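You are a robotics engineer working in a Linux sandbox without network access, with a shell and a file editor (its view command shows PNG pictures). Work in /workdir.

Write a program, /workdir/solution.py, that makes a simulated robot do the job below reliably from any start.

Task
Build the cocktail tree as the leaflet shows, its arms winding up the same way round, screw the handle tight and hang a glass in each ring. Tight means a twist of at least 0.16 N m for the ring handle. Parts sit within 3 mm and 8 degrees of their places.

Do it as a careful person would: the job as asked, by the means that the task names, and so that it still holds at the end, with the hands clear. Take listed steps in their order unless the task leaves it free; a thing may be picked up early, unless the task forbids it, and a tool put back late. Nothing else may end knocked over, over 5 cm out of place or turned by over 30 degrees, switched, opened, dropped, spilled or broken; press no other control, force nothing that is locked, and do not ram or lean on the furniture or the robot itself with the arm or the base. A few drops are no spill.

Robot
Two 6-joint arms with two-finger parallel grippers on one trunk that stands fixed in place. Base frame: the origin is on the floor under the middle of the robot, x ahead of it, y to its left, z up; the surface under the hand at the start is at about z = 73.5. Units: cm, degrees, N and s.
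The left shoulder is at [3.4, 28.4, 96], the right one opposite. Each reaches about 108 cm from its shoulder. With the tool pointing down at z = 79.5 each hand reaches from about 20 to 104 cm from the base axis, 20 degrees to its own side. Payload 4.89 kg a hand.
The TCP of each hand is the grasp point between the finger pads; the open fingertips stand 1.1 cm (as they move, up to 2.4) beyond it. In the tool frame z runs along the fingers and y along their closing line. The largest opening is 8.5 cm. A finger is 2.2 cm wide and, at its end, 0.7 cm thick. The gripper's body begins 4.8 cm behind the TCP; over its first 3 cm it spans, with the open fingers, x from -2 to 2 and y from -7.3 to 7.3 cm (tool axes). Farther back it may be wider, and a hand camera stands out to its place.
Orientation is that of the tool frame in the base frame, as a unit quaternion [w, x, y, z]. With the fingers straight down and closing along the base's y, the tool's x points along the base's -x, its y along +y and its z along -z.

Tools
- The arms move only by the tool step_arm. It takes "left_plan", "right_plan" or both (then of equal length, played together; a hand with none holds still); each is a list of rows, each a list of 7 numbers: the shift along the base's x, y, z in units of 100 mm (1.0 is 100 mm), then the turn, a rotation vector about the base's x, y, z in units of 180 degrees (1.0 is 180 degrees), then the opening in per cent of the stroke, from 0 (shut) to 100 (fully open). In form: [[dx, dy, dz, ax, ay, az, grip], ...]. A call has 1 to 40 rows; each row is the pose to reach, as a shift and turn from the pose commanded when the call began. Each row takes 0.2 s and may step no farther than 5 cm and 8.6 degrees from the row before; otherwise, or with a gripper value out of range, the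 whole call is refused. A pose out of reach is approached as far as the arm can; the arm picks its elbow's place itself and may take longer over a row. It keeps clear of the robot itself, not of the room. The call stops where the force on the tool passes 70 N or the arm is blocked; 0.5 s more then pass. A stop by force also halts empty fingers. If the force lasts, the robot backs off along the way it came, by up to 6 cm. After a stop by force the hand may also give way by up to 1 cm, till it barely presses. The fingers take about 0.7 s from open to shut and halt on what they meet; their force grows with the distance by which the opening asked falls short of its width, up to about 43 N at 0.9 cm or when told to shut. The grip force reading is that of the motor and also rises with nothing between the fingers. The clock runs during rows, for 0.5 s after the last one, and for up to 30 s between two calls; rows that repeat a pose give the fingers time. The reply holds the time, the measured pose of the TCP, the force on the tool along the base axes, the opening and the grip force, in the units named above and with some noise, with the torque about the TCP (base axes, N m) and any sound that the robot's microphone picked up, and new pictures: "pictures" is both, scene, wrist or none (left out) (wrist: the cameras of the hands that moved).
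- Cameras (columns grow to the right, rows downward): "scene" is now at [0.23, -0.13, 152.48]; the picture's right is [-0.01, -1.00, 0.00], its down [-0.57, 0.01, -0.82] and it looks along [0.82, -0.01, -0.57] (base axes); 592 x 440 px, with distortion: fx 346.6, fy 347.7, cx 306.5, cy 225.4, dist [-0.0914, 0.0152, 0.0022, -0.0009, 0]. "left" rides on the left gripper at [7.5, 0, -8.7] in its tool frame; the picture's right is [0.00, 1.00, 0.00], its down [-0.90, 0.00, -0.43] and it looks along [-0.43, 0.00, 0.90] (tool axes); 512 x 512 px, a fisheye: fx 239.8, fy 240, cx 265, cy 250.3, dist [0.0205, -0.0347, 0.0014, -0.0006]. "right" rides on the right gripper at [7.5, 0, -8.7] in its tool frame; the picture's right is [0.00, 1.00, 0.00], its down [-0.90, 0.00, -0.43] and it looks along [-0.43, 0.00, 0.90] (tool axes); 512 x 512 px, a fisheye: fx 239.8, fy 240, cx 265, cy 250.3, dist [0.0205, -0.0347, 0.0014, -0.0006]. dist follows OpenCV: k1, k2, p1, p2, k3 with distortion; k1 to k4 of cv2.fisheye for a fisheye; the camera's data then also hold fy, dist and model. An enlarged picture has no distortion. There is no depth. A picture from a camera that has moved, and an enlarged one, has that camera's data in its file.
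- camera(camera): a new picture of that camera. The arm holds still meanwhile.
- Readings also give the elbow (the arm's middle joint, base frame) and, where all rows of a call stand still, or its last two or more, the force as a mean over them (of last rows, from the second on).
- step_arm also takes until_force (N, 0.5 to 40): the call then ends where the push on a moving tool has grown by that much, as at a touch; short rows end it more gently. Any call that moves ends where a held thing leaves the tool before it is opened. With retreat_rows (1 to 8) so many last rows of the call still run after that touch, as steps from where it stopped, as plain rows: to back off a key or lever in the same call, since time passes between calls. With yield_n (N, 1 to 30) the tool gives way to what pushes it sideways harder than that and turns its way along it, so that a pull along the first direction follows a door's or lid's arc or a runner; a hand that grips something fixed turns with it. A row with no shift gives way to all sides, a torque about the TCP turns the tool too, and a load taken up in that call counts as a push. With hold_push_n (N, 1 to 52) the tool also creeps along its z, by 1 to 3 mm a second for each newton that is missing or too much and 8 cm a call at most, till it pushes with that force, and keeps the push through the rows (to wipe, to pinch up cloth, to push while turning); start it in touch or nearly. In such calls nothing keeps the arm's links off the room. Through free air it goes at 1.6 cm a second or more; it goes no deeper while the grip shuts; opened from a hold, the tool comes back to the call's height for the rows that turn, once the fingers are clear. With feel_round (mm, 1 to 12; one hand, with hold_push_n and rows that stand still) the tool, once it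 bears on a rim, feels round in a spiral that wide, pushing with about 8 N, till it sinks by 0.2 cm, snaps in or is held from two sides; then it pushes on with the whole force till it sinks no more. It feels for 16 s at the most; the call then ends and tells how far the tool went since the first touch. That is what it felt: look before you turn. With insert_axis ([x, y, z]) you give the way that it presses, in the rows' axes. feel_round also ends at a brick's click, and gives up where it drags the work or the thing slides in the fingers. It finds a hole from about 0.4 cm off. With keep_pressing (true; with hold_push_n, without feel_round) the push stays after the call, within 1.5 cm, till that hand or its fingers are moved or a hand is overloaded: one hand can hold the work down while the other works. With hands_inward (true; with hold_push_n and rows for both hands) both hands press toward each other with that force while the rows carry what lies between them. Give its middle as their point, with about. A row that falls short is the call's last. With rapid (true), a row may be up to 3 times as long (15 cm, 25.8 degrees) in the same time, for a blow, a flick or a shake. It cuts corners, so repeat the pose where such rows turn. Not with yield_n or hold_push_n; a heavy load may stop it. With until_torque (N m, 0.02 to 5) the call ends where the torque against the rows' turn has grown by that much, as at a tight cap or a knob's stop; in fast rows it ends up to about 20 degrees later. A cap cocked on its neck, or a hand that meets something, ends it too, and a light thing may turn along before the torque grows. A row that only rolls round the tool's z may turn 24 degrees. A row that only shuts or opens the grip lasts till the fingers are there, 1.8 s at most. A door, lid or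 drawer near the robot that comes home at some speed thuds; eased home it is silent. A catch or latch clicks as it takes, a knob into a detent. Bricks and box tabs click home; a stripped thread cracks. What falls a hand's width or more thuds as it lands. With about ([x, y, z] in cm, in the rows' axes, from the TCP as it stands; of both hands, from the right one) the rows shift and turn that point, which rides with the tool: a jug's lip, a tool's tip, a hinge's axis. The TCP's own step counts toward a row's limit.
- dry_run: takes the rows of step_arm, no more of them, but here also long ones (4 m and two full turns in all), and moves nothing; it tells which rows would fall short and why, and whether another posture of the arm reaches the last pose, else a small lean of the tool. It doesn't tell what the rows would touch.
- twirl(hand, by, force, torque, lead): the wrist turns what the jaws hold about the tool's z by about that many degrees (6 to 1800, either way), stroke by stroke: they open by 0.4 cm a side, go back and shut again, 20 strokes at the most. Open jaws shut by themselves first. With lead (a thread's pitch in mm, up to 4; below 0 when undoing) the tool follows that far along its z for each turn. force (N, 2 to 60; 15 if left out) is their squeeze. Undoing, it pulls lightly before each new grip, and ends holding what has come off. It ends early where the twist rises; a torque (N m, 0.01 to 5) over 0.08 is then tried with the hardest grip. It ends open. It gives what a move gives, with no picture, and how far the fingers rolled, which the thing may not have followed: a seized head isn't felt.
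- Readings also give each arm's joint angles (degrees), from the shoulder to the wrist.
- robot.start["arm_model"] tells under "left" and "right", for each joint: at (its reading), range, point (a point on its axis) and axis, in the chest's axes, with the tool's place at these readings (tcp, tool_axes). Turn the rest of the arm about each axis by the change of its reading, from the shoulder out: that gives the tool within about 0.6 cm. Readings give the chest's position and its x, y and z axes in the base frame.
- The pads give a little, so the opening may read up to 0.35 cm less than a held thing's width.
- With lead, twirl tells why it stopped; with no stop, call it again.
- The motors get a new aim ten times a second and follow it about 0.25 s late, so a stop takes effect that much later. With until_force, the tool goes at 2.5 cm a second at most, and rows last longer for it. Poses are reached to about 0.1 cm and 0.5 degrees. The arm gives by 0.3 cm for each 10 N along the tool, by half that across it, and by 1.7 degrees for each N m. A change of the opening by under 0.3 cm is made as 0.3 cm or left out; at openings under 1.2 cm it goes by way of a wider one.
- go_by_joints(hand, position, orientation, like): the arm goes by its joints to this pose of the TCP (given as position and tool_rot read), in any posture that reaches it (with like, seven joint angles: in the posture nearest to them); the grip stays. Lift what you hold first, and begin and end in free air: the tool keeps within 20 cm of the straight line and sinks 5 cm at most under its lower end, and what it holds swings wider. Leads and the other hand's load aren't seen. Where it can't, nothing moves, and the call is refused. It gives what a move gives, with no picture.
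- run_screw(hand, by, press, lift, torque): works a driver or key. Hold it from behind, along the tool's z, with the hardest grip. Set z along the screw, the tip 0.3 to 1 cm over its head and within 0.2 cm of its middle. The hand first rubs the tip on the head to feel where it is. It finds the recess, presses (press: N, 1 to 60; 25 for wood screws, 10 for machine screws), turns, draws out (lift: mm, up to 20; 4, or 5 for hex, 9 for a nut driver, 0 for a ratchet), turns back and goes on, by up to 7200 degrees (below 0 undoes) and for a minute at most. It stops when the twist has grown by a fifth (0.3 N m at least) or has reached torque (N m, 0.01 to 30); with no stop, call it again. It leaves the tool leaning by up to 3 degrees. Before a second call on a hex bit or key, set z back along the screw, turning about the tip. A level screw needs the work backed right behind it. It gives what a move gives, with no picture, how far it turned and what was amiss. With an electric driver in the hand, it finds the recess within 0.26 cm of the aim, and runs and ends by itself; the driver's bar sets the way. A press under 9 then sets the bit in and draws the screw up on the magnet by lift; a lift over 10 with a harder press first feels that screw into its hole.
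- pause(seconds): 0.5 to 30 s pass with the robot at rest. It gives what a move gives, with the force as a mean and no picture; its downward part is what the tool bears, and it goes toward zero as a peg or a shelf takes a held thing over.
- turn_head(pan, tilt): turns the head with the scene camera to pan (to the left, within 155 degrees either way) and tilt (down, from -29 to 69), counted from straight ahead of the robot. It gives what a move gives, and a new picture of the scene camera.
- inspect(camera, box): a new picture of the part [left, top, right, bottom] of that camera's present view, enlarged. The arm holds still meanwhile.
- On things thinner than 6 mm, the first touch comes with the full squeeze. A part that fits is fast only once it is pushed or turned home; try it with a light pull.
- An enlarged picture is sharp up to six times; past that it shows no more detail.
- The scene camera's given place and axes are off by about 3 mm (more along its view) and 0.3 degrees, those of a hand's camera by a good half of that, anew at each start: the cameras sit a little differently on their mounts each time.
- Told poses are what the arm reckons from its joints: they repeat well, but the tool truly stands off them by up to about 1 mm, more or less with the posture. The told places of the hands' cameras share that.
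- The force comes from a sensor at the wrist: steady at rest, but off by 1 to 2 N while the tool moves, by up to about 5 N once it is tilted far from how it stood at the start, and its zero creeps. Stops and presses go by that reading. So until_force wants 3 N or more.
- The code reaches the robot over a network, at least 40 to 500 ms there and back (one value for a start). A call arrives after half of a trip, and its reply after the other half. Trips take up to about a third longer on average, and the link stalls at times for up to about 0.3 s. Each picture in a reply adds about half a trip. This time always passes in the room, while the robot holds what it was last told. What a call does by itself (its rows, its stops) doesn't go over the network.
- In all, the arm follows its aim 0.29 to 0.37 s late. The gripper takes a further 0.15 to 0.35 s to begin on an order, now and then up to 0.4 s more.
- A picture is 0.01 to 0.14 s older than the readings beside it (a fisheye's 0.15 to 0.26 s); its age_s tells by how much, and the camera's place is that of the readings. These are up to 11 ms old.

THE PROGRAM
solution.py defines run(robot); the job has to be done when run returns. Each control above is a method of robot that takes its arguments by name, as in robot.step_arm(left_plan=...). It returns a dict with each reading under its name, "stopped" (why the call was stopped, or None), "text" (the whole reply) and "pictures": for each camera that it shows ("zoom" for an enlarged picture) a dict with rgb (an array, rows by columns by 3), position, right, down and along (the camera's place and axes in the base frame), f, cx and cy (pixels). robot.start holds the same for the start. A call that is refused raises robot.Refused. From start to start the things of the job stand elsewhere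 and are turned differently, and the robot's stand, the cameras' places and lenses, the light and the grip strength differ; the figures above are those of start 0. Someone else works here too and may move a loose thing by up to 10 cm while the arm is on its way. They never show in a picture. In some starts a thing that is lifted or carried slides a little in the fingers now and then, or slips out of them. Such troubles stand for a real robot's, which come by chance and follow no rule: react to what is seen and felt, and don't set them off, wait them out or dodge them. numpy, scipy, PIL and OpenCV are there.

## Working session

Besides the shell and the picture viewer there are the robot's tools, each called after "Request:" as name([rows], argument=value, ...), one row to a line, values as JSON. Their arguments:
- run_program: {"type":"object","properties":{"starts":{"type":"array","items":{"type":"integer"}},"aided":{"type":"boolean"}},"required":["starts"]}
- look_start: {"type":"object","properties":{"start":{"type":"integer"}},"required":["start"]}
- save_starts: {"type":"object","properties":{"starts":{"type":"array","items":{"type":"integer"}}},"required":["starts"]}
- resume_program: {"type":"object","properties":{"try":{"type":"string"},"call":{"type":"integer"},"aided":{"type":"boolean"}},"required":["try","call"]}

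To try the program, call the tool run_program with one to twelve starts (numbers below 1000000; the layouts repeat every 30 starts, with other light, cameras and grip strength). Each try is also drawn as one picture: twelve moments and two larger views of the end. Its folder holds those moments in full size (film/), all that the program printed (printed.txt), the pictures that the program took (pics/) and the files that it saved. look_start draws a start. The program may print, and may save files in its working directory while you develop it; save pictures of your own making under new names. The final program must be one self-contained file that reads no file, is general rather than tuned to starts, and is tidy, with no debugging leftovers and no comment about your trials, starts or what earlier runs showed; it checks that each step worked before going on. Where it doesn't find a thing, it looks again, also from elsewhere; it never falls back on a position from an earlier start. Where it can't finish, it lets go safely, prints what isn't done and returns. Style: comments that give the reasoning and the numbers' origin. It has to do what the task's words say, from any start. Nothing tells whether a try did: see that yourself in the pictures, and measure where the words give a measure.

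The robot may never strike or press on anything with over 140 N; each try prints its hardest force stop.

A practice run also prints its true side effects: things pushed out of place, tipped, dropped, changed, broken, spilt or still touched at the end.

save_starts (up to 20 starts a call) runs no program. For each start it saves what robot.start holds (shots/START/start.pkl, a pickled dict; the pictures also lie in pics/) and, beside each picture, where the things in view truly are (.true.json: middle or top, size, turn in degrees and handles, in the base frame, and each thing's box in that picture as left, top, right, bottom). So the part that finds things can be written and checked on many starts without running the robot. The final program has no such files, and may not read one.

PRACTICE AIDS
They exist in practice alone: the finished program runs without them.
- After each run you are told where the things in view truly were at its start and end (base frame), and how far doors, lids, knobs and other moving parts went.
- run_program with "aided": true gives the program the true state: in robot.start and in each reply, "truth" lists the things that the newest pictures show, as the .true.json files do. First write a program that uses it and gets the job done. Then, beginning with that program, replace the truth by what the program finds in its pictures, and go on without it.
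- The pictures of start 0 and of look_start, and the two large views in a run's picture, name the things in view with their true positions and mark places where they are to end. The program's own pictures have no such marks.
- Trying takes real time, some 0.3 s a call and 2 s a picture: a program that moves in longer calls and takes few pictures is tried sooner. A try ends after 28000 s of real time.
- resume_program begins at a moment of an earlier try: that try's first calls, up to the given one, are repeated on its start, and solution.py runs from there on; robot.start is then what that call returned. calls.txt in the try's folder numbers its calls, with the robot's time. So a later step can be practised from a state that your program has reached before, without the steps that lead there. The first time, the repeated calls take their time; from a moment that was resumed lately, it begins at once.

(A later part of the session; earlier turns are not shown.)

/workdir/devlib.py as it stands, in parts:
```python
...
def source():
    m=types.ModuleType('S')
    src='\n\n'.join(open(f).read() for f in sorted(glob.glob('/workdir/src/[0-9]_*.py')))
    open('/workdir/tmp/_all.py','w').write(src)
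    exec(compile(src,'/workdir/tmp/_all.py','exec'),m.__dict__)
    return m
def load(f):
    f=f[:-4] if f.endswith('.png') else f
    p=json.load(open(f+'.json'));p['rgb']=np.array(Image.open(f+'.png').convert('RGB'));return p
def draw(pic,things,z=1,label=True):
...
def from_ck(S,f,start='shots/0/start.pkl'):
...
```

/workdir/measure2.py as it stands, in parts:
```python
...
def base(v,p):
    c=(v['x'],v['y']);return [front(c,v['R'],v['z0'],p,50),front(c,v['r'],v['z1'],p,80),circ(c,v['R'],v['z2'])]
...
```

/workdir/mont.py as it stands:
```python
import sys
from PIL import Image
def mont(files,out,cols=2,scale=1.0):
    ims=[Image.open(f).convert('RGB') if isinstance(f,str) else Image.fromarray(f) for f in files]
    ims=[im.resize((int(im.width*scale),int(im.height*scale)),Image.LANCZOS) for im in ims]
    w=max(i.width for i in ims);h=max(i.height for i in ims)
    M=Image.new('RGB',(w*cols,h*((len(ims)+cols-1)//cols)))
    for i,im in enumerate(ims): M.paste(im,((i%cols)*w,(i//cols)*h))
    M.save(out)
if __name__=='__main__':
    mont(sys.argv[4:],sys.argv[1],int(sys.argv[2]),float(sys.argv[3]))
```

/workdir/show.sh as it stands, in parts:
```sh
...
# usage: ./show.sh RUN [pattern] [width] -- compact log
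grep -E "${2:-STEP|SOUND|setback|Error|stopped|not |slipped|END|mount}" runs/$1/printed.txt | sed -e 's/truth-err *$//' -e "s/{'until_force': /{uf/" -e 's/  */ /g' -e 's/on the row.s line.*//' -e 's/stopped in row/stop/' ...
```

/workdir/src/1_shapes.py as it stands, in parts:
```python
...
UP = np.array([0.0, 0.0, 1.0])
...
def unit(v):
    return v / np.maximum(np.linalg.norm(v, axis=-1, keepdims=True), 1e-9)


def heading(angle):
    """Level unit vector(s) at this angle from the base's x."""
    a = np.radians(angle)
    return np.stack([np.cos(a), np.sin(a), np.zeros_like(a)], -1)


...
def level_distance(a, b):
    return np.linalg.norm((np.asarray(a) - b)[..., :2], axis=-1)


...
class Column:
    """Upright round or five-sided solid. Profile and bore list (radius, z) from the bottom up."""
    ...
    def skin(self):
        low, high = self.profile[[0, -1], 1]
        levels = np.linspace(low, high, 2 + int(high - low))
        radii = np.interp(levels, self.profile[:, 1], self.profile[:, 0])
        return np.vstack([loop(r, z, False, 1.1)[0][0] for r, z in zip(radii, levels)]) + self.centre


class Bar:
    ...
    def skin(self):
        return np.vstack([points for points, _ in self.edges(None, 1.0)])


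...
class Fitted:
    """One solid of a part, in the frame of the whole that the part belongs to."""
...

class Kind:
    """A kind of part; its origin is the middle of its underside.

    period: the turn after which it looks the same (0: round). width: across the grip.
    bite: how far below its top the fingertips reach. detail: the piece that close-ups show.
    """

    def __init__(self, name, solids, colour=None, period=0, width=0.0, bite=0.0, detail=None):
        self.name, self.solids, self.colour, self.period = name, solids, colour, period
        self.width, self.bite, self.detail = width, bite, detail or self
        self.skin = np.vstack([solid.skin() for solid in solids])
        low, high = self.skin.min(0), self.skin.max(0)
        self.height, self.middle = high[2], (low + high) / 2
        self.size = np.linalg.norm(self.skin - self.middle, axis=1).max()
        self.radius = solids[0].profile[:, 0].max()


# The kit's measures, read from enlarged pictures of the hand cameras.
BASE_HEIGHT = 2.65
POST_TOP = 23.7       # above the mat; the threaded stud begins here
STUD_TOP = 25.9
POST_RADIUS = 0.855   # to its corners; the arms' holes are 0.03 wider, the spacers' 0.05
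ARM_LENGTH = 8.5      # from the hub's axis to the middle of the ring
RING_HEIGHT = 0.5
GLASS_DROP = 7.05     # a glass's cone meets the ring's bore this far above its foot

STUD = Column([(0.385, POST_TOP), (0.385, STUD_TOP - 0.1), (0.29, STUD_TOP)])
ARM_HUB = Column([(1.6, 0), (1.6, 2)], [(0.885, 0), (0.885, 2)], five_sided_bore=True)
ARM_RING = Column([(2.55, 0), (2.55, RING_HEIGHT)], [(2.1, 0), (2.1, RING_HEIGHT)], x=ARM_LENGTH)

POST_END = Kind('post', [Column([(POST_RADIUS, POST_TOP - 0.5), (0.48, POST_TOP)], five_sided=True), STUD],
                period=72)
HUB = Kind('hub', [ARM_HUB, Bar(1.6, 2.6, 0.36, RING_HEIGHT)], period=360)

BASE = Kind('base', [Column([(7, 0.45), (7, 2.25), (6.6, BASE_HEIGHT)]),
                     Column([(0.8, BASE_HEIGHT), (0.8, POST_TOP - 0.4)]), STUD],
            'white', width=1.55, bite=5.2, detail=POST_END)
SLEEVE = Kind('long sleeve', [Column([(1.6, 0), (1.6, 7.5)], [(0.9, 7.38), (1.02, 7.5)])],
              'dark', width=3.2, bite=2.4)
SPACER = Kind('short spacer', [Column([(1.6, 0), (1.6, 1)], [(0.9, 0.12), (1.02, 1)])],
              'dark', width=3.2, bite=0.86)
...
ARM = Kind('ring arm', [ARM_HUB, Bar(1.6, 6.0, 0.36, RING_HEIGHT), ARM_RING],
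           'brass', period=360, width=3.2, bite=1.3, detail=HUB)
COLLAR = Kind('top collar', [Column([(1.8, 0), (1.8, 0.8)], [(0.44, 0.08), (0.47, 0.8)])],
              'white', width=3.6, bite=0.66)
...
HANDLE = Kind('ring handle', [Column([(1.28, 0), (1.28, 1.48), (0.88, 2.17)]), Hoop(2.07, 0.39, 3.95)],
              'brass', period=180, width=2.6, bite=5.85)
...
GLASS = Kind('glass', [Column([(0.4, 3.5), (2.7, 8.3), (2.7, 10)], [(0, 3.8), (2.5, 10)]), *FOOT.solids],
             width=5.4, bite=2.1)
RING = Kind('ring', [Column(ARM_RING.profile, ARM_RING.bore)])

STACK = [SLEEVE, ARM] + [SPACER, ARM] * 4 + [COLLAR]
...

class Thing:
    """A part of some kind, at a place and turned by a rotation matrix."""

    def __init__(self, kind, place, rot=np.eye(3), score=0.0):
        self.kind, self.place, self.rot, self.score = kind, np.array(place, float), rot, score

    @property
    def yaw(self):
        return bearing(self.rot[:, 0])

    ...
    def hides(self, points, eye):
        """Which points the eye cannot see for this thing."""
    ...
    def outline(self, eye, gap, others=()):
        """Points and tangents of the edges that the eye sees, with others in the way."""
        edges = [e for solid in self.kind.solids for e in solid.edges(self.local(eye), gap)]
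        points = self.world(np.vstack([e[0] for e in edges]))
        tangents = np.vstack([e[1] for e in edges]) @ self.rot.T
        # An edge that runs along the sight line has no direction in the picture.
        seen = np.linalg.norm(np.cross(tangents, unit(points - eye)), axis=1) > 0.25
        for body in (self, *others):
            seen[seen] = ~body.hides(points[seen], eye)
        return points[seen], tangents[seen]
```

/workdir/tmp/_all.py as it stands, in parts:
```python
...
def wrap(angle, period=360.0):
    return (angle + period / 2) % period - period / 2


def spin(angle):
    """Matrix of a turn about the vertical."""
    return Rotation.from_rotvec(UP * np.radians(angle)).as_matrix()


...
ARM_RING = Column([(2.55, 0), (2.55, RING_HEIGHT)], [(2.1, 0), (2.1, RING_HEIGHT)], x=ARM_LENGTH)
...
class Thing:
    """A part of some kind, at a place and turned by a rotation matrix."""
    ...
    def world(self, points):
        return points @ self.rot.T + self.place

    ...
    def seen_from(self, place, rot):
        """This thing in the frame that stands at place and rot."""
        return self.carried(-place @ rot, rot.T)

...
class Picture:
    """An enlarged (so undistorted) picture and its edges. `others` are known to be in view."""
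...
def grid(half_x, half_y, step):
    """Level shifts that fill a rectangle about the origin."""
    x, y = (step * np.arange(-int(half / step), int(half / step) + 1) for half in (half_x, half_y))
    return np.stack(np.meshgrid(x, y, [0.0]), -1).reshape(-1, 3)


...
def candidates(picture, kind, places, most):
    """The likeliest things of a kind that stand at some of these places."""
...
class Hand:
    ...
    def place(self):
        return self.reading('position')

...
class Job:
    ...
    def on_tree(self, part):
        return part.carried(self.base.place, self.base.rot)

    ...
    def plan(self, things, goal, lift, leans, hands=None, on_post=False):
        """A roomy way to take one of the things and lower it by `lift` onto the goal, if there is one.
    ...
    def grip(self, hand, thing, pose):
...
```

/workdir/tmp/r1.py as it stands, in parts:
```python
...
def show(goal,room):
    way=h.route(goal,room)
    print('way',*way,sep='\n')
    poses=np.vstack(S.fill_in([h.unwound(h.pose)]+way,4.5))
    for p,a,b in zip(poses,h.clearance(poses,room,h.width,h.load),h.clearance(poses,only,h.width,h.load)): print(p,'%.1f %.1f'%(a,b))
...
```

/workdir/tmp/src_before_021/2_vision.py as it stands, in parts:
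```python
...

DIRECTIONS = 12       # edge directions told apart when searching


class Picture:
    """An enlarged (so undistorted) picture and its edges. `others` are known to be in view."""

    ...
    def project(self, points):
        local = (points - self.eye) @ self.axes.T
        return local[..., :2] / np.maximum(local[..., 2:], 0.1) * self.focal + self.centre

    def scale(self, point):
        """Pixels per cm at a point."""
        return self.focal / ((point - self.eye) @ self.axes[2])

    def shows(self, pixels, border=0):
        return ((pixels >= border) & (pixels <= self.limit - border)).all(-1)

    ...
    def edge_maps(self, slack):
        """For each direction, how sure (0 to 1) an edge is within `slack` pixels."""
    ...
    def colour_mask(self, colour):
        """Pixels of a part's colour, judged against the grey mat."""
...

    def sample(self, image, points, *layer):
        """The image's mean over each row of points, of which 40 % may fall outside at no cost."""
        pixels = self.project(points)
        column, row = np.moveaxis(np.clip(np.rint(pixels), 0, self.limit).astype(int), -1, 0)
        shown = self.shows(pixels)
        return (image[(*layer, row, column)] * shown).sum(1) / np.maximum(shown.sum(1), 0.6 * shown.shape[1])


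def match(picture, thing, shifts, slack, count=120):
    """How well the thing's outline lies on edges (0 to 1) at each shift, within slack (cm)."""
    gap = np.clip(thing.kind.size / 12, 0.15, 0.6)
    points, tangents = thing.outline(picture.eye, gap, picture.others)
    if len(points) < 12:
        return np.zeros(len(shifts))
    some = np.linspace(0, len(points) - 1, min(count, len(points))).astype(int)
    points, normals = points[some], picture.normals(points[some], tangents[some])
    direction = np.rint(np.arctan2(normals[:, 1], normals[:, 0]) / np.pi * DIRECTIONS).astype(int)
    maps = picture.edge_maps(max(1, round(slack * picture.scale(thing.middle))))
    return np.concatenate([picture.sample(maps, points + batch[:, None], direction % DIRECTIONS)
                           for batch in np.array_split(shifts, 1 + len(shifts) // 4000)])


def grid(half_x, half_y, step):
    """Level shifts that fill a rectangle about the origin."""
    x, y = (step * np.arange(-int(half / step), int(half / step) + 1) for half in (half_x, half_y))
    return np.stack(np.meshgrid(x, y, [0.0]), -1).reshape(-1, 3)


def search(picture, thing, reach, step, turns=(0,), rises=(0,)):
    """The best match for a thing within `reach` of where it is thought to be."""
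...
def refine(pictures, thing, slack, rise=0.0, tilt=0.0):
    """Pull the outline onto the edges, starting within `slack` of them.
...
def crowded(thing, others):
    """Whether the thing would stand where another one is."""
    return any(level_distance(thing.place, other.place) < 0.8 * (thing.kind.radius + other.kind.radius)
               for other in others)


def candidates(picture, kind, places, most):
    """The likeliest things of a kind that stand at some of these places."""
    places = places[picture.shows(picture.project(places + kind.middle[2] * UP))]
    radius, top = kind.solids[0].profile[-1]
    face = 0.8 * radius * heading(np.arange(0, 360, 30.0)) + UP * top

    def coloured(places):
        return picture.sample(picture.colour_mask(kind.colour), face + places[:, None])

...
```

```bash
cd /workdir && sed -n 312,400p runs/023_start32/printed.txt | sed -e 's/  */ /g' -e 's/truth-err *$//' -e 's/T\[[^]]*\]//' -e 's/e\[[^]]*\]//' | cut -c1-150 | head -64; awk '/^STEP 20 /,/^STEP 21 /' runs/023_start31/printed.txt | sed -e 's/  */ /g' -e 's/truth-err *$//' -e 's/T\[[^]]*\]//' -e 's/e\[[^]]*\]//'| cut -c1-150 | head -36
```

```text
STEP 18 hang_glass ring arm [call 342, clock 882, real 1486]
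 c345 STOCK 1.6s gla(72.2,-23.0|0.61) gla(91.0,-18.1|0.60) gla(81.3,-18.6|0.60) gla(81.3,-28.7|0.60) gla(90.9,-28.2|0.58)
 c346 r [ 90.88 -28.13 89.09 -54. 15. ] n20  F[-0.8 0.7 -0.3]  w7.60/0 
 c347 SEE glass [ 90.67 -27.79 74.37] yaw 0.0 tilt 0.0 score 0.80 moved [-0.25 0.4 0. ] 0.0 
 c348 r [ 90.63 -27.74 87.09 -54. 15. ] n1  F[-0.6 0.8 -0.1]  w7.60/0 
 c349 r [ 90.63 -27.74 84.49 -54. 15. ] n4 {'until_force': 4.0}  F[-0.6 0.7 0.2]  w7.60/0 
 c350 r [ 90.63 -27.74 84.49 -54. 15. ] n2  F[-0.6 0.4 0.5]  w5.12/17 
 c351 r [ 90.63 -27.74 89.09 -54. 15. ] n2  F[-1. 0.7 -1.3]  w5.12/18 
 c352 r [76.21 11.25 96.65 6. 15.06] n30  F[-0.1 -5.6 9.1]  w5.12/18 
 c353 SEE glass [76.8 10.98 87.05] yaw 60.0 tilt 1.4 score 0.59 moved [ 0.27 0.08 -0.02] -0.0 
 LOAD glass shift [-0.26 0.05 0.09] turn [0. 0. 0.] held [76.81 10.98 87.06] err 
 c354 SEE ring [75.09 12.48 84.49] yaw 174.1 tilt 0.0 score 0.18 moved [-1.2 1.22 -0.03] 0.0 
setback: the ring is not where it was
 c355 r [76.21 11.25 96.65 6. 15.06] n2  F[-0.8 -5.9 16.7]  w5.16/18 
 c356 r [ 90.42 -27.53 89.12 -54. 15.06] n35  F[-0.6 0.5 -0.1]  w5.12/18 
 c357 r [ 90.42 -27.53 84.02 -54. 15.06] n7 {'until_force': 4.0}  F[-0.9 0.1 1. ]  w5.12/18 stopped in row 7 (right hand): FORCE; on the row's line, a
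 c358 r [ 90.44 -27.54 84.42 -54.12 14.85] n2  F[-0.6 0.7 0.3]  w7.60/0 
 c359 r [ 89.53 -26.27 90.82 -54.12 14.85] n3  F[-0.8 0.8 -0.5]  w7.60/0 
 c360 r [ 48.01 -55.98 104.02 0. 0. ] n19  F[-0.5 0.6 -0.2]  w7.60/0 
 c361 SEE tree [83.63 10.49 74.37] yaw 163.9 score 0.66 was [84.74 10.38 74.37] 174.1 7.2s
 c364 STOCK 1.5s gla(72.2,-23.0|0.62) gla(81.3,-18.6|0.60) gla(91.0,-18.0|0.60) gla(90.6,-28.1|0.60) gla(81.3,-28.7|0.59)
 c367 STOCK 1.6s gla(72.2,-23.0|0.62) gla(81.3,-18.6|0.60) gla(90.7,-28.1|0.60) gla(81.3,-28.7|0.60) gla(91.0,-18.1|0.60)
 c368 r [ 90.65 -28.04 89.09 -54. 15. ] n21  F[-0.9 0.8 0.5]  w7.60/0 
 c369 SEE glass [ 90.48 -27.74 74.37] yaw 0.0 tilt 0.0 score 0.79 moved [-0.21 0.35 0. ] 0.0 
 c370 r [ 90.44 -27.69 87.09 -54. 15. ] n1  F[-0.7 1. -0.1]  w7.60/0 
 c371 r [ 90.44 -27.69 84.49 -54. 15. ] n4 {'until_force': 4.0}  F[-1.2 0.2 0.2]  w7.60/0 
 c372 r [ 90.44 -27.69 84.49 -54. 15. ] n2  F[-1.1 0.7 0.8]  w5.12/20 
 c373 r [ 90.44 -27.69 89.09 -54. 15. ] n2  F[-1.1 0.8 -1.1]  w5.12/21 
 c374 r [75.42 12.84 96.7 -6. 15.16] n29  F[-0.3 -5.8 8.5]  w5.12/20 
 c375 SEE glass [75.62 12.66 87.14] yaw 47.8 tilt 1.2 score 0.73 moved [0.04 0.05 0.06] 0.0 
 LOAD glass shift [-0.05 0.06 -0.06] turn [-0. -0. -0.] held [75.62 12.66 87.15] err 
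 c376 SEE ring [75.26 13.44 84.54] yaw 163.9 tilt 0.0 score 0.17 moved [-0.2 0.6 0.02] 0.0 
setback: the ring is not where it was
 c377 r [75.42 12.84 96.7 -6. 15.16] n2  F[ 0.1 -5.3 17.4]  w5.12/21 
 c378 r [ 90.39 -27.72 89.08 -54. 15.16] n38  F[-1.6 0.7 0. ]  w5.12/21 
 c379 r [ 90.39 -27.72 83.98 -54. 15.16] n7 {'until_force': 4.0}  F[-1.1 0.5 1. ]  w5.12/21 stopped in row 7 (right hand): FORCE; on the row's line, a
 c380 r [ 90.43 -27.78 84.5 -54.02 15.27] n2  F[-1. 0.5 0.4]  w7.60/0 
 c381 r [ 89.49 -26.46 90.88 -54.02 15.27] n3  F[-0.9 0.6 -0.3]  w7.60/0 
 c382 r [ 48.01 -55.98 104.02 0. 0. ] n19  F[-0.5 1.2 -0.4]  w7.60/0 
 c383 SEE tree [81.99 10.53 74.37] yaw 147.5 score 0.74 was [83.63 10.49 74.37] 163.9 6.9s
 c386 STOCK 2.2s gla(72.2,-23.0|0.61) gla(91.0,-18.0|0.61) gla(90.5,-28.4|0.60) gla(81.2,-28.7|0.60) gla(81.3,-18.6|0.60)
 c389 STOCK 1.5s gla(72.2,-23.0|0.61) gla(91.0,-18.0|0.60) gla(90.5,-28.4|0.60) gla(81.2,-28.7|0.60) gla(81.3,-18.6|0.60)
 c390 r [ 90.47 -28.34 89.09 -54. 15. ] n20  F[-1.1 1. 0.1]  w7.60/0 
 c391 SEE glass [ 90.32 -28. 74.37] yaw 0.0 tilt 0.0 score 0.80 moved [-0.2 0.39 0. ] 0.0 
 c392 r [ 90.28 -27.95 87.09 -54. 15. ] n1  F[-1.1 0.7 0.3]  w7.60/0 
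 c393 r [ 90.28 -27.95 84.49 -54. 15. ] n4 {'until_force': 4.0}  F[-1.2 0.8 0.3]  w7.60/0 
 c394 r [ 90.28 -27.95 84.49 -54. 15. ] n2  F[-1.1 1. 0.2]  w5.12/18 
 c395 r [ 90.28 -27.95 89.09 -54. 15. ] n2  F[-1.3 0.9 -1.3]  w5.12/17 
 c396 r [ 74.78 15.1 96.64 -18. 15.17] n32  F[-5.7 3.1 15.9]  w5.60/18 
 c397 SEE glass [75.41 14.92 87.72] yaw 36.5 tilt 1.0 score 0.28 moved [ 0.67 -0.5 0.29] 0.0 
setback: the glass is not where it should be in the fingers
 c398 r [ 74.78 15.1 96.64 -18. 15.17] n2  F[-7.1 3.2 26.8]  w5.76/16 
the glass has slipped out of the fingers
 c399 r [ 74.78 15.1 96.64 -18. 15.17] n2  F[-4.2 0. 29.9]  w8.08/5 
 c400 r [ 73.34 15.69 103.04 -18. 15.17] n3  F[-1.3 0.6 -0.2]  w7.60/0 
 c401 r [ 48.01 -55.98 104.02 0. 0. ] n20  F[-1.1 0.9 -0.6]  w7.60/0 
 c402 SEE tree [82. 10.53 74.37] yaw 147.5 score 0.75 was [81.99 10.53 74.37] 147.5 6.5s
 c405 STOCK 1.3s gla(72.2,-23.0|0.62) gla(81.3,-28.7|0.61) gla(81.3,-18.6|0.60) gla(91.0,-18.0|0.60) gla(103.4,55.5|0.49)
 c408 STOCK 1.3s gla(91.0,-18.0|0.61) gla(72.1,-23.0|0.61) gla(81.3,-18.6|0.61) gla(81.2,-28.7|0.60) gla(103.4,55.6|0.48)
 c409 l [103.07 55.04 89.07 54. 45. ] n19  F[-1. -0.1 3. ]  w7.68/0 
 c410 SEE glass [103.94 54.45 74.37] yaw -0.0 tilt 0.0 score 0.16 moved [ 0.5 -1.11 0. ] -0.0 
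setback: the glass is not where it was
 c411 l [ 48.01 56.02 104.02 -0. 0. ] n21  F[ 0.7 -0.7 0.7]  w7.68/0 
 c412 SEE tree [82. 10.54 74.37] yaw 147.5 score 0.75 was [81.99 10.53 74.37] 147.5 6.2s
STEP 20 hang_glass ring arm [call 381, clock 926, real 1579]
 c382 r [ 48. -56.01 104.01 0. 0. ] n21  F[ 0.4 -0.3 0.1]  w7.61/0 
 c385 STOCK 1.2s gla(81.4,-18.5|0.62) gla(81.4,-28.5|0.60)
 c386 r [ 80.86 -18.24 89.16 -24. 45. ] n21  F[-0.4 -0.2 0.8]  w7.61/0 
 c387 SEE glass [ 81.31 -18.45 74.46] yaw 0.0 tilt 0.0 score 0.76 moved [-0.14 0.05 -0. ] 0.0 
 c388 r [ 80.72 -18.19 87.16 -24. 45. ] n1  F[0. 0.1 0.4]  w7.61/0 
 c389 r [ 80.72 -18.19 84.56 -24. 45. ] n4 {'until_force': 4.0}  F[-0.8 0.7 0.1]  w7.61/0 
 c390 r [ 80.72 -18.19 84.56 -24. 45. ] n2  F[-0.8 0.5 -0.1]  w5.28/20 
 c391 r [ 80.72 -18.19 89.16 -24. 45. ] n2  F[ 0.2 0.3 -0.4]  w4.51/0 
 c392 r [ 92.26 6.01 102.69 72. 45.02] n32  F[-0.4 0.3 -0.2]  w4.56/0 stopped in row 1 (right hand): the held thing left the tool; the commanded pose 
setback: the right hand was stopped: stopped in row 1 (right hand): the held thing left the tool; the commanded pose is now the measured one
 c393 r [ 80.74 -18.16 89.2 -23.91 45.02] n2  F[-0.3 0.5 -0.4]  w4.56/0 
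the glass has slipped out of the fingers
 c394 r [ 80.74 -18.16 89.2 -23.91 45.02] n2  F[-0.4 0.7 -0.3]  w7.63/0 
 c395 r [ 76.79 -16.42 94.01 -23.91 45.02] n3  F[ 0.4 0.4 -0.3]  w7.63/0 
 c396 r [ 48. -56.01 104.01 0. 0. ] n21  F[-0.6 1.1 0.3]  w7.63/0 
 c397 SEE tree [84.78 10.22 74.46] yaw -168.9 score 0.81 was [84.76 10.23 74.46] -169.0 7.2s
 c400 STOCK 1.2s gla(81.4,-18.3|0.62) gla(81.5,-28.5|0.61)
 c403 STOCK 1.2s gla(81.4,-18.3|0.62) gla(81.5,-28.5|0.60)
 c404 r [ 80.84 -18.05 89.16 -24. 45. ] n21  F[-0.7 0.5 1. ]  w7.63/0 
 c405 SEE glass [ 81.27 -18.24 74.46] yaw -0.0 tilt 0.0 score 0.78 moved [-0.15 0.07 -0. ] -0.0 
 c406 r [ 80.69 -17.98 87.16 -24. 45. ] n1  F[-0.2 0.2 0.8]  w7.63/0 
 c407 r [ 80.69 -17.98 84.56 -24. 45. ] n4 {'until_force': 4.0}  F[-0.3 0.2 0.5]  w7.63/0 
 c408 r [ 80.69 -17.98 84.56 -24. 45. ] n2  F[-0.3 0.3 0.4]  w5.16/18 
 c409 r [ 80.69 -17.98 89.16 -24. 45. ] n2  F[-0.9 0.2 -0.6]  w5.16/18 
 c410 r [ 92.28 6.05 102.69 72. 44.98] n29  F[-0.2 -0.1 0.2]  w5.16/18 
 c411 SEE glass [92.77 6.63 92.62] yaw 96.2 tilt 1.0 score 0.65 moved [ 0.23 -0. 0.03] -0.0 
 LOAD glass shift [-0.08 -0.21 0.03] turn [0. 0. 0.] held [92.76 6.64 92.62] err 
 c412 SEE ring [92.43 6.64 90.71] yaw -169.0 tilt 0.0 score 0.57 moved [-0.03 -0.01 0.1 ] -0.0 
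 c413 r [ 92.02 6.04 102.76 72. 44.98] n1  F[-0.3 -0.9 0.2]  w5.16/18 
 c414 r [92.02 6.04 93.71 72. 44.98] n12 {'until_force': 4.0}  F[0.3 1.4 1.6]  w5.16/18 stopped in row 12 (right hand): FORCE; on the row's line, as f
 c415 r [92.05 6.05 94.37 72.02 45.06] n2  F[-0.4 -0.4 1.1]  w7.61/0 
 c416 r [90.71 1.94 99.18 72.02 45.06] n3  F[-0.8 -0.5 0.7]  w7.61/0 
 c417 SEE glass [92.55 6.64 84.08] yaw 0.0 tilt 0.9 score 0.80 moved [ 0.12 -0. -0.08] 0.0 
STEP 21 hang_glass ring arm [call 417, clock 994, real 1672]
```

```bash
cd /workdir && cat t_survey.py; grep -E "STEP|STOCK|SEE hub" runs/023_start32/printed.txt | sed -n 1,26p | sed -e 's/  */ /g' | cut -c1-210; python3 - <<'EOF'
import glob,json
for f in sorted(glob.glob('/workdir/runs/023_start32/pics/*_zoom.json'))[:70]:
    p=json.load(open(f))
    if p['position'][2]>140: print(f[-13:-10],end=' ')
EOF
```

```text
import time,glob,sys
from devlib import *
from mont import mont
S=source()
ims=[]
for st in sys.argv[1:]:
    t0=time.time()
    pics=[S.Picture(load(f)) for f in sorted(glob.glob(f'runs/{st}/pics/*zoom.png'))]
    c=S.take_stock(pics,S.Counter(S.KIT+[S.BASE]),np.array([80,0,74.4])+S.grid(26,62,0.25))
    print(st,'%.1fs'%(time.time()-t0),' '.join('%s(%.1f,%.1f,%.0f|%.2f)'%(t.kind.name[-4:],*t.place[:2],t.yaw,t.score) for t in c))
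    for pic in pics: pic.others=[];ims.append(draw(pic,c))
mont(ims,'tmp/m.png',3)
STEP 1 get_bearings [call 0, clock 0, real 0]
 c7 STOCK 15.1s bas(88.3,8.8|0.67) sle(91.5,-4.9|0.71) arm(89.0,37.7|0.65) arm(79.9,37.7|0.64) arm(73.7,22.6|0.62) arm(82.8,22.6|0.62) arm(92.0,22.5|0.61) han(70.7,43.7|0.68) spa(83.8,-4.4|0.68) spa(83.7,-11.0|
 c23 STOCK 1.8s col(90.4,-10.9|0.82)
STEP 2 calibrate left [call 23, clock 37, real 56]
STEP 3 calibrate right [call 38, clock 80, real 91]
STEP 4 draw_base_near [call 51, clock 114, real 119]
STEP 5 thread long sleeve [call 62, clock 137, real 147]
 c66 STOCK 10.3s sle(90.4,-4.3|0.74) arm(87.9,38.3|0.63) arm(78.8,38.3|0.63) arm(91.0,23.1|0.62) arm(81.8,23.1|0.62) arm(72.7,23.1|0.61) han(69.7,44.3|0.67) col(90.3,-10.9|0.73) spa(82.7,-10.4|0.70) spa(82.7,-3
STEP 6 thread ring arm [call 79, clock 186, real 219]
 c84 STOCK 8.3s arm(87.9,38.3|0.63) arm(78.8,38.3|0.63) arm(81.8,23.1|0.62) arm(90.9,23.0|0.62) arm(72.7,23.1|0.61) han(69.7,44.3|0.67) col(90.3,-10.9|0.73) spa(82.7,-3.8|0.69) spa(75.6,-3.8|0.69) spa(82.7,-10.
 c86 SEE hub [81.69 22.71 74.37] yaw 89.5 tilt 0.0 score 0.91 moved [-0.12 -0.36 0. ] 0.1 truth-err 
 c93 SEE hub [ 85.75 13.31 100.99] yaw -161.2 tilt 0.6 score 0.89 moved [ 0.01 0.27 -0. ] 1.4 truth-err 
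STEP 7 thread short spacer [call 98, clock 240, real 294]
 c102 STOCK 5.9s arm(87.9,38.3|0.63) arm(78.8,38.3|0.62) arm(90.9,23.0|0.61) arm(72.7,23.0|0.61) han(69.7,44.3|0.67) col(90.3,-10.9|0.73) spa(82.7,-3.8|0.69) spa(75.6,-3.8|0.69) spa(82.7,-10.4|0.69) spa(75.6,-1
STEP 8 thread ring arm [call 116, clock 288, real 349]
 c121 STOCK 5.8s arm(87.9,38.2|0.63) arm(78.8,38.3|0.62) arm(90.9,23.0|0.61) arm(72.7,23.0|0.61) han(69.7,44.3|0.67) col(90.3,-10.9|0.73) spa(75.6,-3.8|0.69) spa(75.6,-10.4|0.69) spa(82.7,-10.4|0.69) gla(72.2,-
 c123 SEE hub [87.72 37.64 74.37] yaw 90.7 tilt 0.0 score 0.91 moved [-0.22 -0.6 -0. ] 1.1 truth-err 
 c130 SEE hub [ 84.94 7.76 100.89] yaw -91.1 tilt 0.1 score 0.89 moved [-0.04 0.26 -0.07] -0.8 truth-err 
STEP 9 thread short spacer [call 135, clock 335, real 413]
 c139 STOCK 5.7s arm(78.8,38.3|0.62) arm(90.9,23.0|0.61) arm(72.7,23.0|0.61) han(69.7,44.3|0.66) col(90.3,-10.9|0.73) spa(75.6,-3.8|0.69) spa(75.6,-10.4|0.69) spa(82.7,-10.4|0.69) gla(81.3,-18.6|0.59) gla(72.2,
STEP 10 thread ring arm [call 152, clock 378, real 473]
 c157 STOCK 5.8s arm(78.8,38.3|0.62) arm(72.7,23.0|0.61) arm(90.9,23.0|0.61) han(69.7,44.3|0.66) col(90.3,-10.9|0.71) spa(75.6,-3.8|0.69) spa(75.6,-10.4|0.68) gla(72.2,-23.0|0.60) gla(81.3,-18.6|0.59) gla(81.3,
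 c159 SEE hub [90.7 22.69 74.37] yaw -125.2 tilt 0.0 score 0.84 moved [-0.23 -0.29 -0. ] -16.8 truth-err 
 c166 SEE hub [ 83.1 8.09 100.94] yaw -18.6 tilt 0.2 score 0.91 moved [0.02 0.24 0.01] -0.2 truth-err 
STEP 11 thread short spacer [call 171, clock 429, real 543]
 c175 STOCK 4.9s arm(78.8,38.3|0.61) arm(72.7,23.0|0.61) han(69.7,44.3|0.66) col(90.3,-10.9|0.71) spa(75.6,-3.8|0.69) spa(75.6,-10.4|0.68) gla(72.2,-23.0|0.59) gla(81.3,-18.6|0.59) gla(81.3,-28.7|0.58) gla(91.0
005 006 007 008 082 083 084 104 105 106 125 126 127 147 148 149 167 168 169 187 188 189 207 208 209 
```

```bash
cd /workdir && cat > tmp/s1.py <<'EOF'
import sys; sys.path.insert(0,'/workdir')
from devlib import *
from mont import mont
np.set_printoptions(precision=2,suppress=True,linewidth=200)
S=source()
J=from_ck(S,'runs/023_start32/ck_152.pkl')
print([(t.place,round(t.yaw)) for t in J.loose if t.kind is S.ARM])
places=np.array([80,5,J.mat])+S.grid(24,50,0.25)
ims=[]
for n in (188,189):
    pic=S.Picture(load('runs/023_start32/pics/%d_zoom.png'%n),J.head_error,J.tree)
    c=S.candidates(pic,S.ARM,places,5)
    print(n,[(t.place,round(t.yaw),round(t.score,2)) for t in c])
    ims.append(draw(pic,c,1.3))
mont(ims,'tmp/m.png',2)
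EOF
python3 tmp/s1.py
```

```text
[(array([78.8 , 38.26, 74.37]), 90), (array([90.93, 22.99, 74.37]), -108), (array([72.66, 23.02, 74.37]), 89)]
188 [(array([72.66, 23.02, 74.37]), 89, np.float64(0.61)), (array([90.94, 23.06, 74.37]), 89, np.float64(0.61)), (array([99.11,  9.79, 74.37]), 158, np.float64(0.37)), (array([101.84,   3.25,  74.37]), 94, np.float64(0.34)), (array([89.09, 31.96, 74.37]), -63, np.float64(0.2))]
189 [(array([72.67, 23.06, 74.37]), 90, np.float64(0.6)), (array([90.94, 22.99, 74.37]), -108, np.float64(0.61)), (array([78.8 , 38.25, 74.37]), 90, np.float64(0.62)), (array([70.84, 44.1 , 74.37]), 19, np.float64(0.49)), (array([73.4 , 47.25, 74.37]), 96, np.float64(0.14))]
```

View /workdir/tmp/m.png

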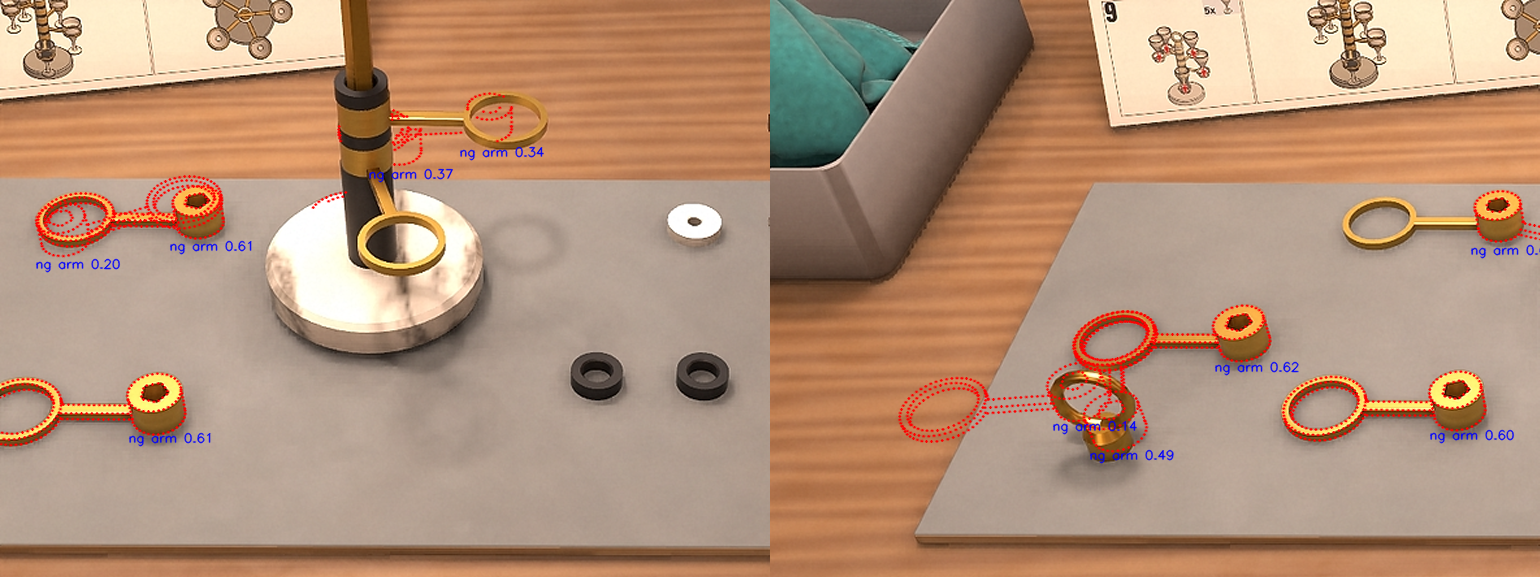

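```bash
cd /workdir && cat > tmp/t5.py <<'EOF'
import sys,time; sys.path.insert(0,'/workdir')
from devlib import *
np.set_printoptions(precision=1,suppress=True,linewidth=200)
S=source()
J=from_ck(S,'runs/023_start33/ck_288.pkl') if 0 else from_ck(S,sorted(glob.glob('runs/023_start33/ck_34*.pkl'))[0])
loose0=list(J.loose); built0=list(J.built)
arms=[p for p in built0 if p.kind is S.ARM]
leans=eval(sys.argv[1])
for x,y,yaw in eval(sys.argv[2]):
    J.base=S.Thing(S.BASE,[x,y,J.mat],S.spin(yaw)); J.loose=list(loose0); J.built=list(built0); out=[]
    for arm in arms:
        ring=J.on_tree(S.Thing(S.RING,arm.world(S.ARM_RING.centre)))
        goal=S.Thing(S.GLASS,ring.place+S.UP*(S.RING_HEIGHT-S.GLASS_DROP))
        c=J.plan([t for t in J.loose if t.kind is S.GLASS],goal,S.GLASS_DROP+1.5,leans)
        out.append('%s %3d %4d g%.1f'%(c.hand.side[0],c.lean,S.wrap(c.give_yaw),c.gap) if c else '     NONE      ')
        J.loose.remove(c.thing if c else J.loose[0]); J.built.append(goal.seen_from(J.base.place,J.base.rot))
    print(x,y,yaw,' | '.join(out),flush=True)
EOF
time python3 tmp/t5.py "(0,15,30,45)" "[(84.7,10.3,y) for y in (-140,-150,-162,-170,-180,170)]+[(83.3,10.5,y) for y in (-150,-162,-170,-180)]"; python3 tmp/t5.py "(0,15,30,45,55)" "[(84.7,10.3,y) for y in (-150,-162,-170,-180)]+[(83.3,10.5,y) for y in (-150,-162,-170,-180)]"
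```

```text
84.7 10.3 -140 r  15   54 g2.0 | r  30   48 g1.9 |      NONE       | l  45  -66 g1.7 | r  30   -6 g1.9
84.7 10.3 -150 r  15   42 g2.0 | r  15   66 g1.8 |      NONE       | l  45  -78 g1.7 | r  30   -6 g1.9
84.7 10.3 -162 r  15   30 g2.0 | r  15   48 g2.0 |      NONE       | l  45  -90 g1.7 | r  30    6 g1.9
84.7 10.3 -170 r  15   24 g2.0 | r  15   24 g2.0 | r  45   72 g0.5 | l  30  -66 g1.5 | l  15  -24 g2.0
84.7 10.3 -180 r  15   12 g2.0 | r  15   30 g2.0 | r  45   66 g1.6 | l  15    6 g0.9 | r  45   -6 g1.8
84.7 10.3 170 r  15    0 g2.0 | r  15   24 g2.0 | r  30   66 g1.8 | l  15   -6 g1.0 | l  30  -30 g1.9
83.3 10.5 -150 r  15   42 g2.0 | r  15   66 g1.8 |      NONE       | l  45  -78 g1.7 | r  30  -12 g1.9
83.3 10.5 -162 r  15   30 g2.0 | r  15   48 g2.0 | r  45   78 g1.0 | l  45  -90 g1.7 | r  30    0 g1.9
83.3 10.5 -170 r  15   24 g2.0 | r  15   24 g2.0 | r  45   78 g1.6 | l  45  -96 g1.6 | l  15  -24 g2.0
83.3 10.5 -180 r  15   12 g2.0 | r  15   30 g2.0 | r  45   78 g1.8 | l  30  -84 g1.5 | r  45   -6 g1.8
84.7 10.3 -150 r  15   42 g2.0 | r  15   66 g1.8 |      NONE       | l  45  -78 g1.7 | r  30   -6 g1.9
84.7 10.3 -162 r  15   30 g2.0 | r  15   48 g2.0 |      NONE       | l  45  -90 g1.7 | r  30    6 g1.9
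84.7 10.3 -170 r  15   24 g2.0 | r  15   24 g2.0 | r  55   66 g1.1 | l  30  -66 g1.5 | r  45  -12 g1.8
84.7 10.3 -180 r  15   12 g2.0 | r  15   30 g2.0 | r  45   66 g1.6 | l  15    6 g0.9 | r  45   -6 g1.8
83.3 10.5 -150 r  15   42 g2.0 | r  15   66 g1.8 | r  55   84 g0.6 | l  30  -78 g1.9 | l  15  -30 g2.0
83.3 10.5 -162 r  15   30 g2.0 | r  15   48 g2.0 | r  45   78 g1.0 | l  45  -90 g1.7 | r  30    0 g1.9
83.3 10.5 -170 r  15   24 g2.0 | r  15   24 g2.0 | r  45   78 g1.6 | l  45  -96 g1.6 | l  15  -24 g2.0
83.3 10.5 -180 r  15   12 g2.0 | r  15   30 g2.0 | r  45   78 g1.8 | l  30  -84 g1.5 | r  45   -6 g1.8
real	0m38.741s
user	0m34.302s
sys	0m4.140s
```

```bash
cd /workdir && rm -rf tmp/src_before_025 && cp -r src tmp/src_before_025 && python3 - <<'EOF'
import re
p='src/1_shapes.py'; s=open(p).read()

old=s[s.index('class Kind:'):s.index("# The kit's measures")]
new='''class Kind:
    """A kind of part; its origin is the middle of its underside.

    period: the turn after which it looks the same (0: round). width: across the grip.
    bite: how far below its top the fingertips reach. detail: the piece that close-ups show.
    """

    def __init__(self, name, solids, colour=None, period=0, width=0.0, bite=0.0, detail=None, brittle=False):
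        self.name, self.solids, self.colour, self.period = name, solids, colour, period
        self.width, self.bite, self.detail, self.brittle = width, bite, detail or self, brittle
        self.standing = self
        self.skin = np.vstack([solid.skin() for solid in solids])
        low, high = self.skin.min(0), self.skin.max(0)
        self.height, self.middle = high[2], (low + high) / 2
        self.size = np.linalg.norm(self.skin - self.middle, axis=1).max()
        self.radius = solids[0].profile[:, 0].max() if isinstance(solids[0], Column) else width / 2


class Fallen(Kind):
    """A kind on its side, its top towards +x. The origin is on the mat, under where it is taken.

    That is `grip` cm up its axis, with the fingertips `floor` cm over the mat. `inside` is the
    upright part in this frame, of a kind (`held_as`) that has the width and bite of this grip.
    """

    def __init__(self, standing, tilt, grip, floor, held_as=None):
        held_as, rot = held_as or standing, Rotation.from_euler('zy', [90, tilt], degrees=True).as_matrix()
        self.inside = Thing(held_as, [-grip * rot[0, 2], 0, -(standing.skin @ rot[2]).min()], rot)
        super().__init__(f'fallen {standing.name}', [Fitted(solid, self.inside) for solid in standing.solids],
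                         period=360, width=held_as.width, brittle=standing.brittle)
        self.standing, self.bite = standing, self.height - floor


'''
s=s.replace(old,new)
# move Thing before the measures
thing=s[s.index('class Thing:'):]
s=s[:s.index('class Thing:')].rstrip('\n')+'\n'
s=s.replace("# The kit's measures",thing.rstrip('\n')+"\n\n\n# The kit's measures")
s=s.replace('''             width=5.4, bite=2.1)
RING = Kind('ring', [Column(ARM_RING.profile, ARM_RING.bore)])
''','''             width=5.4, bite=2.1, brittle=True)
RING = Kind('ring', [Column(ARM_RING.profile, ARM_RING.bore)])

# The tall parts can topple. A glass then rests on its foot's rim and its bowl, and the handle on its
# hub and the end of its ring, which lies flat and is taken across; the tilts follow from that.
FALLEN = [Fallen(SLEEVE, tilt=90, grip=6.2, floor=0.6),
          Fallen(GLASS, tilt=84.6, grip=9.1, floor=1.6),
          Fallen(HANDLE, tilt=101, grip=3.95, floor=0.15,
                 held_as=Kind(HANDLE.name, HANDLE.solids, period=180, width=4.92, bite=3.1))]
''')
s=s.replace('''        seen = np.linalg.norm(np.cross(tangents, unit(points - eye)), axis=1) > 0.25
        for body in (self, *others):
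            seen[seen] = ~body.hides(points[seen], eye)
        return points[seen], tangents[seen]
''','''        seen = np.linalg.norm(np.cross(tangents, unit(points - eye)), axis=1) > 0.25
        seen[seen] = in_sight(points[seen], eye, [self, *others])
        return points[seen], tangents[seen]
''')
s=s.replace('''class Thing:
''','''def in_sight(points, eye, bodies):
    """Which points none of the bodies hides from the eye."""
    seen = np.ones(len(points), bool)
    for body in bodies:
        seen[seen] = ~body.hides(points[seen], eye)
    return seen


class Thing:
''')
open(p,'w').write(s)

p='src/2_vision.py'; s=open(p).read()
s=s.replace('''DIRECTIONS = 12       # edge directions told apart when searching
''','''DIRECTIONS = 12       # edge directions told apart when searching
# An outline scores about 0.6 where it lies on its thing and 0.1 on bare mat. What is hidden or off
# the picture counts in between, so that it neither proves nor disproves anything.
UNSEEN = 0.3
''')
old=s[s.index('    def sample(self'):s.index('def grid(')]
new='''    def sample(self, image, points, *layer):
        """The image's values at the points."""
        pixels = self.project(points)
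        column, row = np.moveaxis(np.clip(np.rint(pixels), 0, self.limit).astype(int), -1, 0)
        return np.where(self.shows(pixels), image[(*layer, row, column)], UNSEEN)


def match(picture, thing, shifts, slack, count=120, others=None):
    """How well the thing's outline lies on edges (0 to 1) at each shift, within slack (cm)."""
    points, tangents = thing.outline(picture.eye, np.clip(thing.kind.size / 12, 0.15, 0.6))
    some = np.linspace(0, len(points) - 1, min(count, len(points))).astype(int)
    points, normals = points[some], picture.normals(points[some], tangents[some])
    seen = in_sight(points, picture.eye, picture.others if others is None else others)
    direction = np.rint(np.arctan2(normals[:, 1], normals[:, 0]) / np.pi * DIRECTIONS).astype(int) % DIRECTIONS
    maps = picture.edge_maps(max(1, round(slack * picture.scale(thing.middle))))
    return np.concatenate([np.where(seen, picture.sample(maps, points + batch[:, None], direction), UNSEEN).mean(1)
                           for batch in np.array_split(shifts, 1 + len(shifts) // 4000)])


'''
s=s.replace(old,new)
old=s[s.index('def candidates('):]
new='''def coloured(picture, kind, places):
    """The share of the top face that has the kind's colour, at each of the places."""
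    radius, top = kind.solids[0].profile[-1]
    face = 0.8 * radius * heading(np.arange(0, 360, 30.0)) + UP * top
    return picture.sample(picture.colour_mask(kind.colour), face + places[:, None]).mean(1)


def settle(picture, thing, reach):
    """Fit a thing that is within `reach` and a few degrees in a wide picture, and score it."""
    kind = thing.kind
    thing = search(picture, thing, reach, 0.15, np.arange(-6, 7, 2) if kind.period else (0,))
    # A fallen thing may lie across the mat's edge.
    thing = refine([picture], thing, 0.2, tilt=3.0 * isinstance(kind, Fallen))
    thing.score = match(picture, thing, np.zeros((1, 3)), 0.08, 200)[0]
    if kind.colour:
        thing.score *= min(1.0, coloured(picture, kind, thing.place[None])[0] / 0.7)
    return thing


def candidates(picture, kind, area, height, most):
    """The likeliest things of a kind in an area of the table."""
    turns = np.arange(0, kind.period or 1, 8.0)
    # What stands is first sought by its round hub alone; what lies has to be tried at every turn.
    shape, probes, step = (kind, turns, 0.5) if isinstance(kind, Fallen) else (
        Kind('hub', kind.solids[:1]) if kind.period else kind, [0], 0.25)
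    places = np.r_[area.mean(0), height] + grid(*(area[1] - area[0]) / 2, step)
    places = places[picture.shows(picture.project(places + kind.middle[2] * UP))]
    if kind.colour:
        # Colour rules out nearly all places before the outline is tried.
        places = places[coloured(picture, kind, places) > 0.55]
    if not len(places):
        return []
    middle, found = places.mean(0), []
    scores = np.max([match(picture, Thing(shape, middle, spin(turn)), places - middle, 0.5 * step, 60, others=())
                     for turn in probes], 0)
    while len(found) < most and len(places) and scores.max() > UNSEEN:
        thing = Thing(kind, places[scores.argmax()])
        rest = level_distance(places, thing.place) > 1.6 * kind.radius
        places, scores = places[rest], scores[rest]
        centre = thing.place[None] + kind.middle[2] * UP
        if not crowded(thing, picture.others) and in_sight(centre, picture.eye, picture.others)[0]:
            found.append(settle(picture, search(picture, thing, 0.5, 0.25, turns), 0.3))
    return found


def take_stock(pictures, wanted, area, height, least):
    """The best matches, of at least this score, for the wanted kinds and counts, upright or fallen."""
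    found = []
    # Large and plain things first, as what is found hides what lies behind it.
    for kind in (BASE, SLEEVE, ARM, HANDLE, COLLAR, SPACER, GLASS, *FALLEN):
        best, count = [], wanted[kind.standing] - sum(thing.kind is kind.standing for thing in found)
        offered = [thing for picture in pictures if count for thing in candidates(picture, kind, area, height, count + 2)]
        for thing in sorted(offered, key=lambda thing: -thing.score):
            if len(best) < count and thing.score > least and not crowded(thing, best):
                best.append(thing)
        for picture in pictures:
            picture.others += best
        found += best
    return found
'''
s=s.replace(old,new)
open(p,'w').write(s)
EOF
cat > tmp/s2.py <<'EOF'
import sys,time; sys.path.insert(0,'/workdir')
from devlib import *
from mont import mont
np.set_printoptions(precision=1,suppress=True,linewidth=200)
S=source()
def heads(run):
    return [f[:-5] for f in sorted(glob.glob(f'runs/{run}/pics/*_zoom.json')) if json.load(open(f))['position'][2]>140]
if __name__=='__main__':
  ims=[]
  for run,ck,sl,k in eval(sys.argv[1]):
    J=from_ck(S,f'runs/{run}/ck_{ck}.pkl')
    for f in heads(run)[sl]:
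        pic=S.Picture(load(f),J.head_error,J.tree); t0=time.time()
        c=S.candidates(pic,S.FALLEN[k],S.WORKSPACE,J.mat,3)
        print(f,'%.1fs'%(time.time()-t0),[(t.place,round(t.yaw),round(t.tilt),round(float(t.score),2)) for t in c])
        ims.append(draw(pic,c,1.0))
  mont(ims,'tmp/m.png',3)
EOF
ls runs/023_start34/ck* | tail -3; ls runs/023_start32/ck* | tail -2; python3 tmp/s2.py "[('023_start31','153',slice(19,22),1),('023_start34','262',slice(-3,None),2)]"
```

```text
runs/023_start34/ck_234.pkl
runs/023_start34/ck_252.pkl
runs/023_start34/ck_380.pkl
runs/023_start32/ck_342.pkl
runs/023_start32/ck_466.pkl
runs/023_start31/pics/187_zoom 2.8s [(array([ 88.6, -20.2,  74.6]), -13, 2, 0.61), (array([ 97.8, -30.5,  74.4]), -101, 1, 0.45), (array([ 68.7, -28.3,  74.6]), 33, 2, 0.56)]
runs/023_start31/pics/188_zoom 3.1s [(array([103.1,  31.2,  74.5]), -168, 1, 0.45), (array([102.8,   6.6,  74.5]), -165, 0, 0.35), (array([96.4,  7.9, 74.7]), -160, 3, 0.33)]
runs/023_start31/pics/189_zoom 2.5s [(array([101.6,  42.3,  74.5]), -146, 0, 0.5), (array([103.1,  31.4,  74.5]), -160, 1, 0.47), (array([101.7,  47. ,  74.5]), -168, 1, 0.43)]Traceback (most recent call last):
  File "/workdir/tmp/s2.py", line 11, in <module>
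    J=from_ck(S,f'runs/{run}/ck_{ck}.pkl')
  File "/workdir/devlib.py", line 27, in from_ck
    J=S.Job(R);st=pickle.load(open(f,'rb'))
                              ~~~~^^^^^^^^
FileNotFoundError: [Errno 2] No such file or directory: 'runs/023_start34/ck_262.pkl'
```

```bash
cd /workdir && python3 tmp/s2.py "[('023_start31','153',slice(19,22),1),('023_start34','252',slice(-3,None),2)]" | cut -c1-220
```

```text
runs/023_start31/pics/187_zoom 2.8s [(array([ 88.6, -20.2,  74.6]), -13, 2, 0.61), (array([ 97.8, -30.5,  74.4]), -101, 1, 0.45), (array([ 68.7, -28.3,  74.6]), 33, 2, 0.56)]
runs/023_start31/pics/188_zoom 3.0s [(array([103.1,  31.2,  74.5]), -168, 1, 0.45), (array([102.8,   6.6,  74.5]), -165, 0, 0.35), (array([96.4,  7.9, 74.7]), -160, 3, 0.33)]
runs/023_start31/pics/189_zoom 2.5s [(array([101.6,  42.3,  74.5]), -146, 0, 0.5), (array([103.1,  31.4,  74.5]), -160, 1, 0.47), (array([101.7,  47. ,  74.5]), -168, 1, 0.43)]
runs/023_start34/pics/421_zoom 2.7s [(array([102.4, -31.1,  74.4]), 81, 2, 0.5), (array([ 98.1, -27.3,  74.4]), -172, 2, 0.45), (array([102.9, -19.8,  74.4]), 90, 0, 0.45)]
runs/023_start34/pics/422_zoom 3.1s [(array([104.8,  34.5,  74.4]), 167, 1, 0.56), (array([103.1,   7.2,  74.4]), -32, 2, 0.37), (array([100.6,  15.9,  74.3]), -179, 4, 0.41)]
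runs/023_start34/pics/423_zoom 2.4s [(array([104.8,  34.5,  74.4]), 168, 1, 0.56), (array([72.1, 44.6, 74.4]), 15, 0, 0.46), (array([102. ,  43.6,  74.4]), -90, 1, 0.48)]
```

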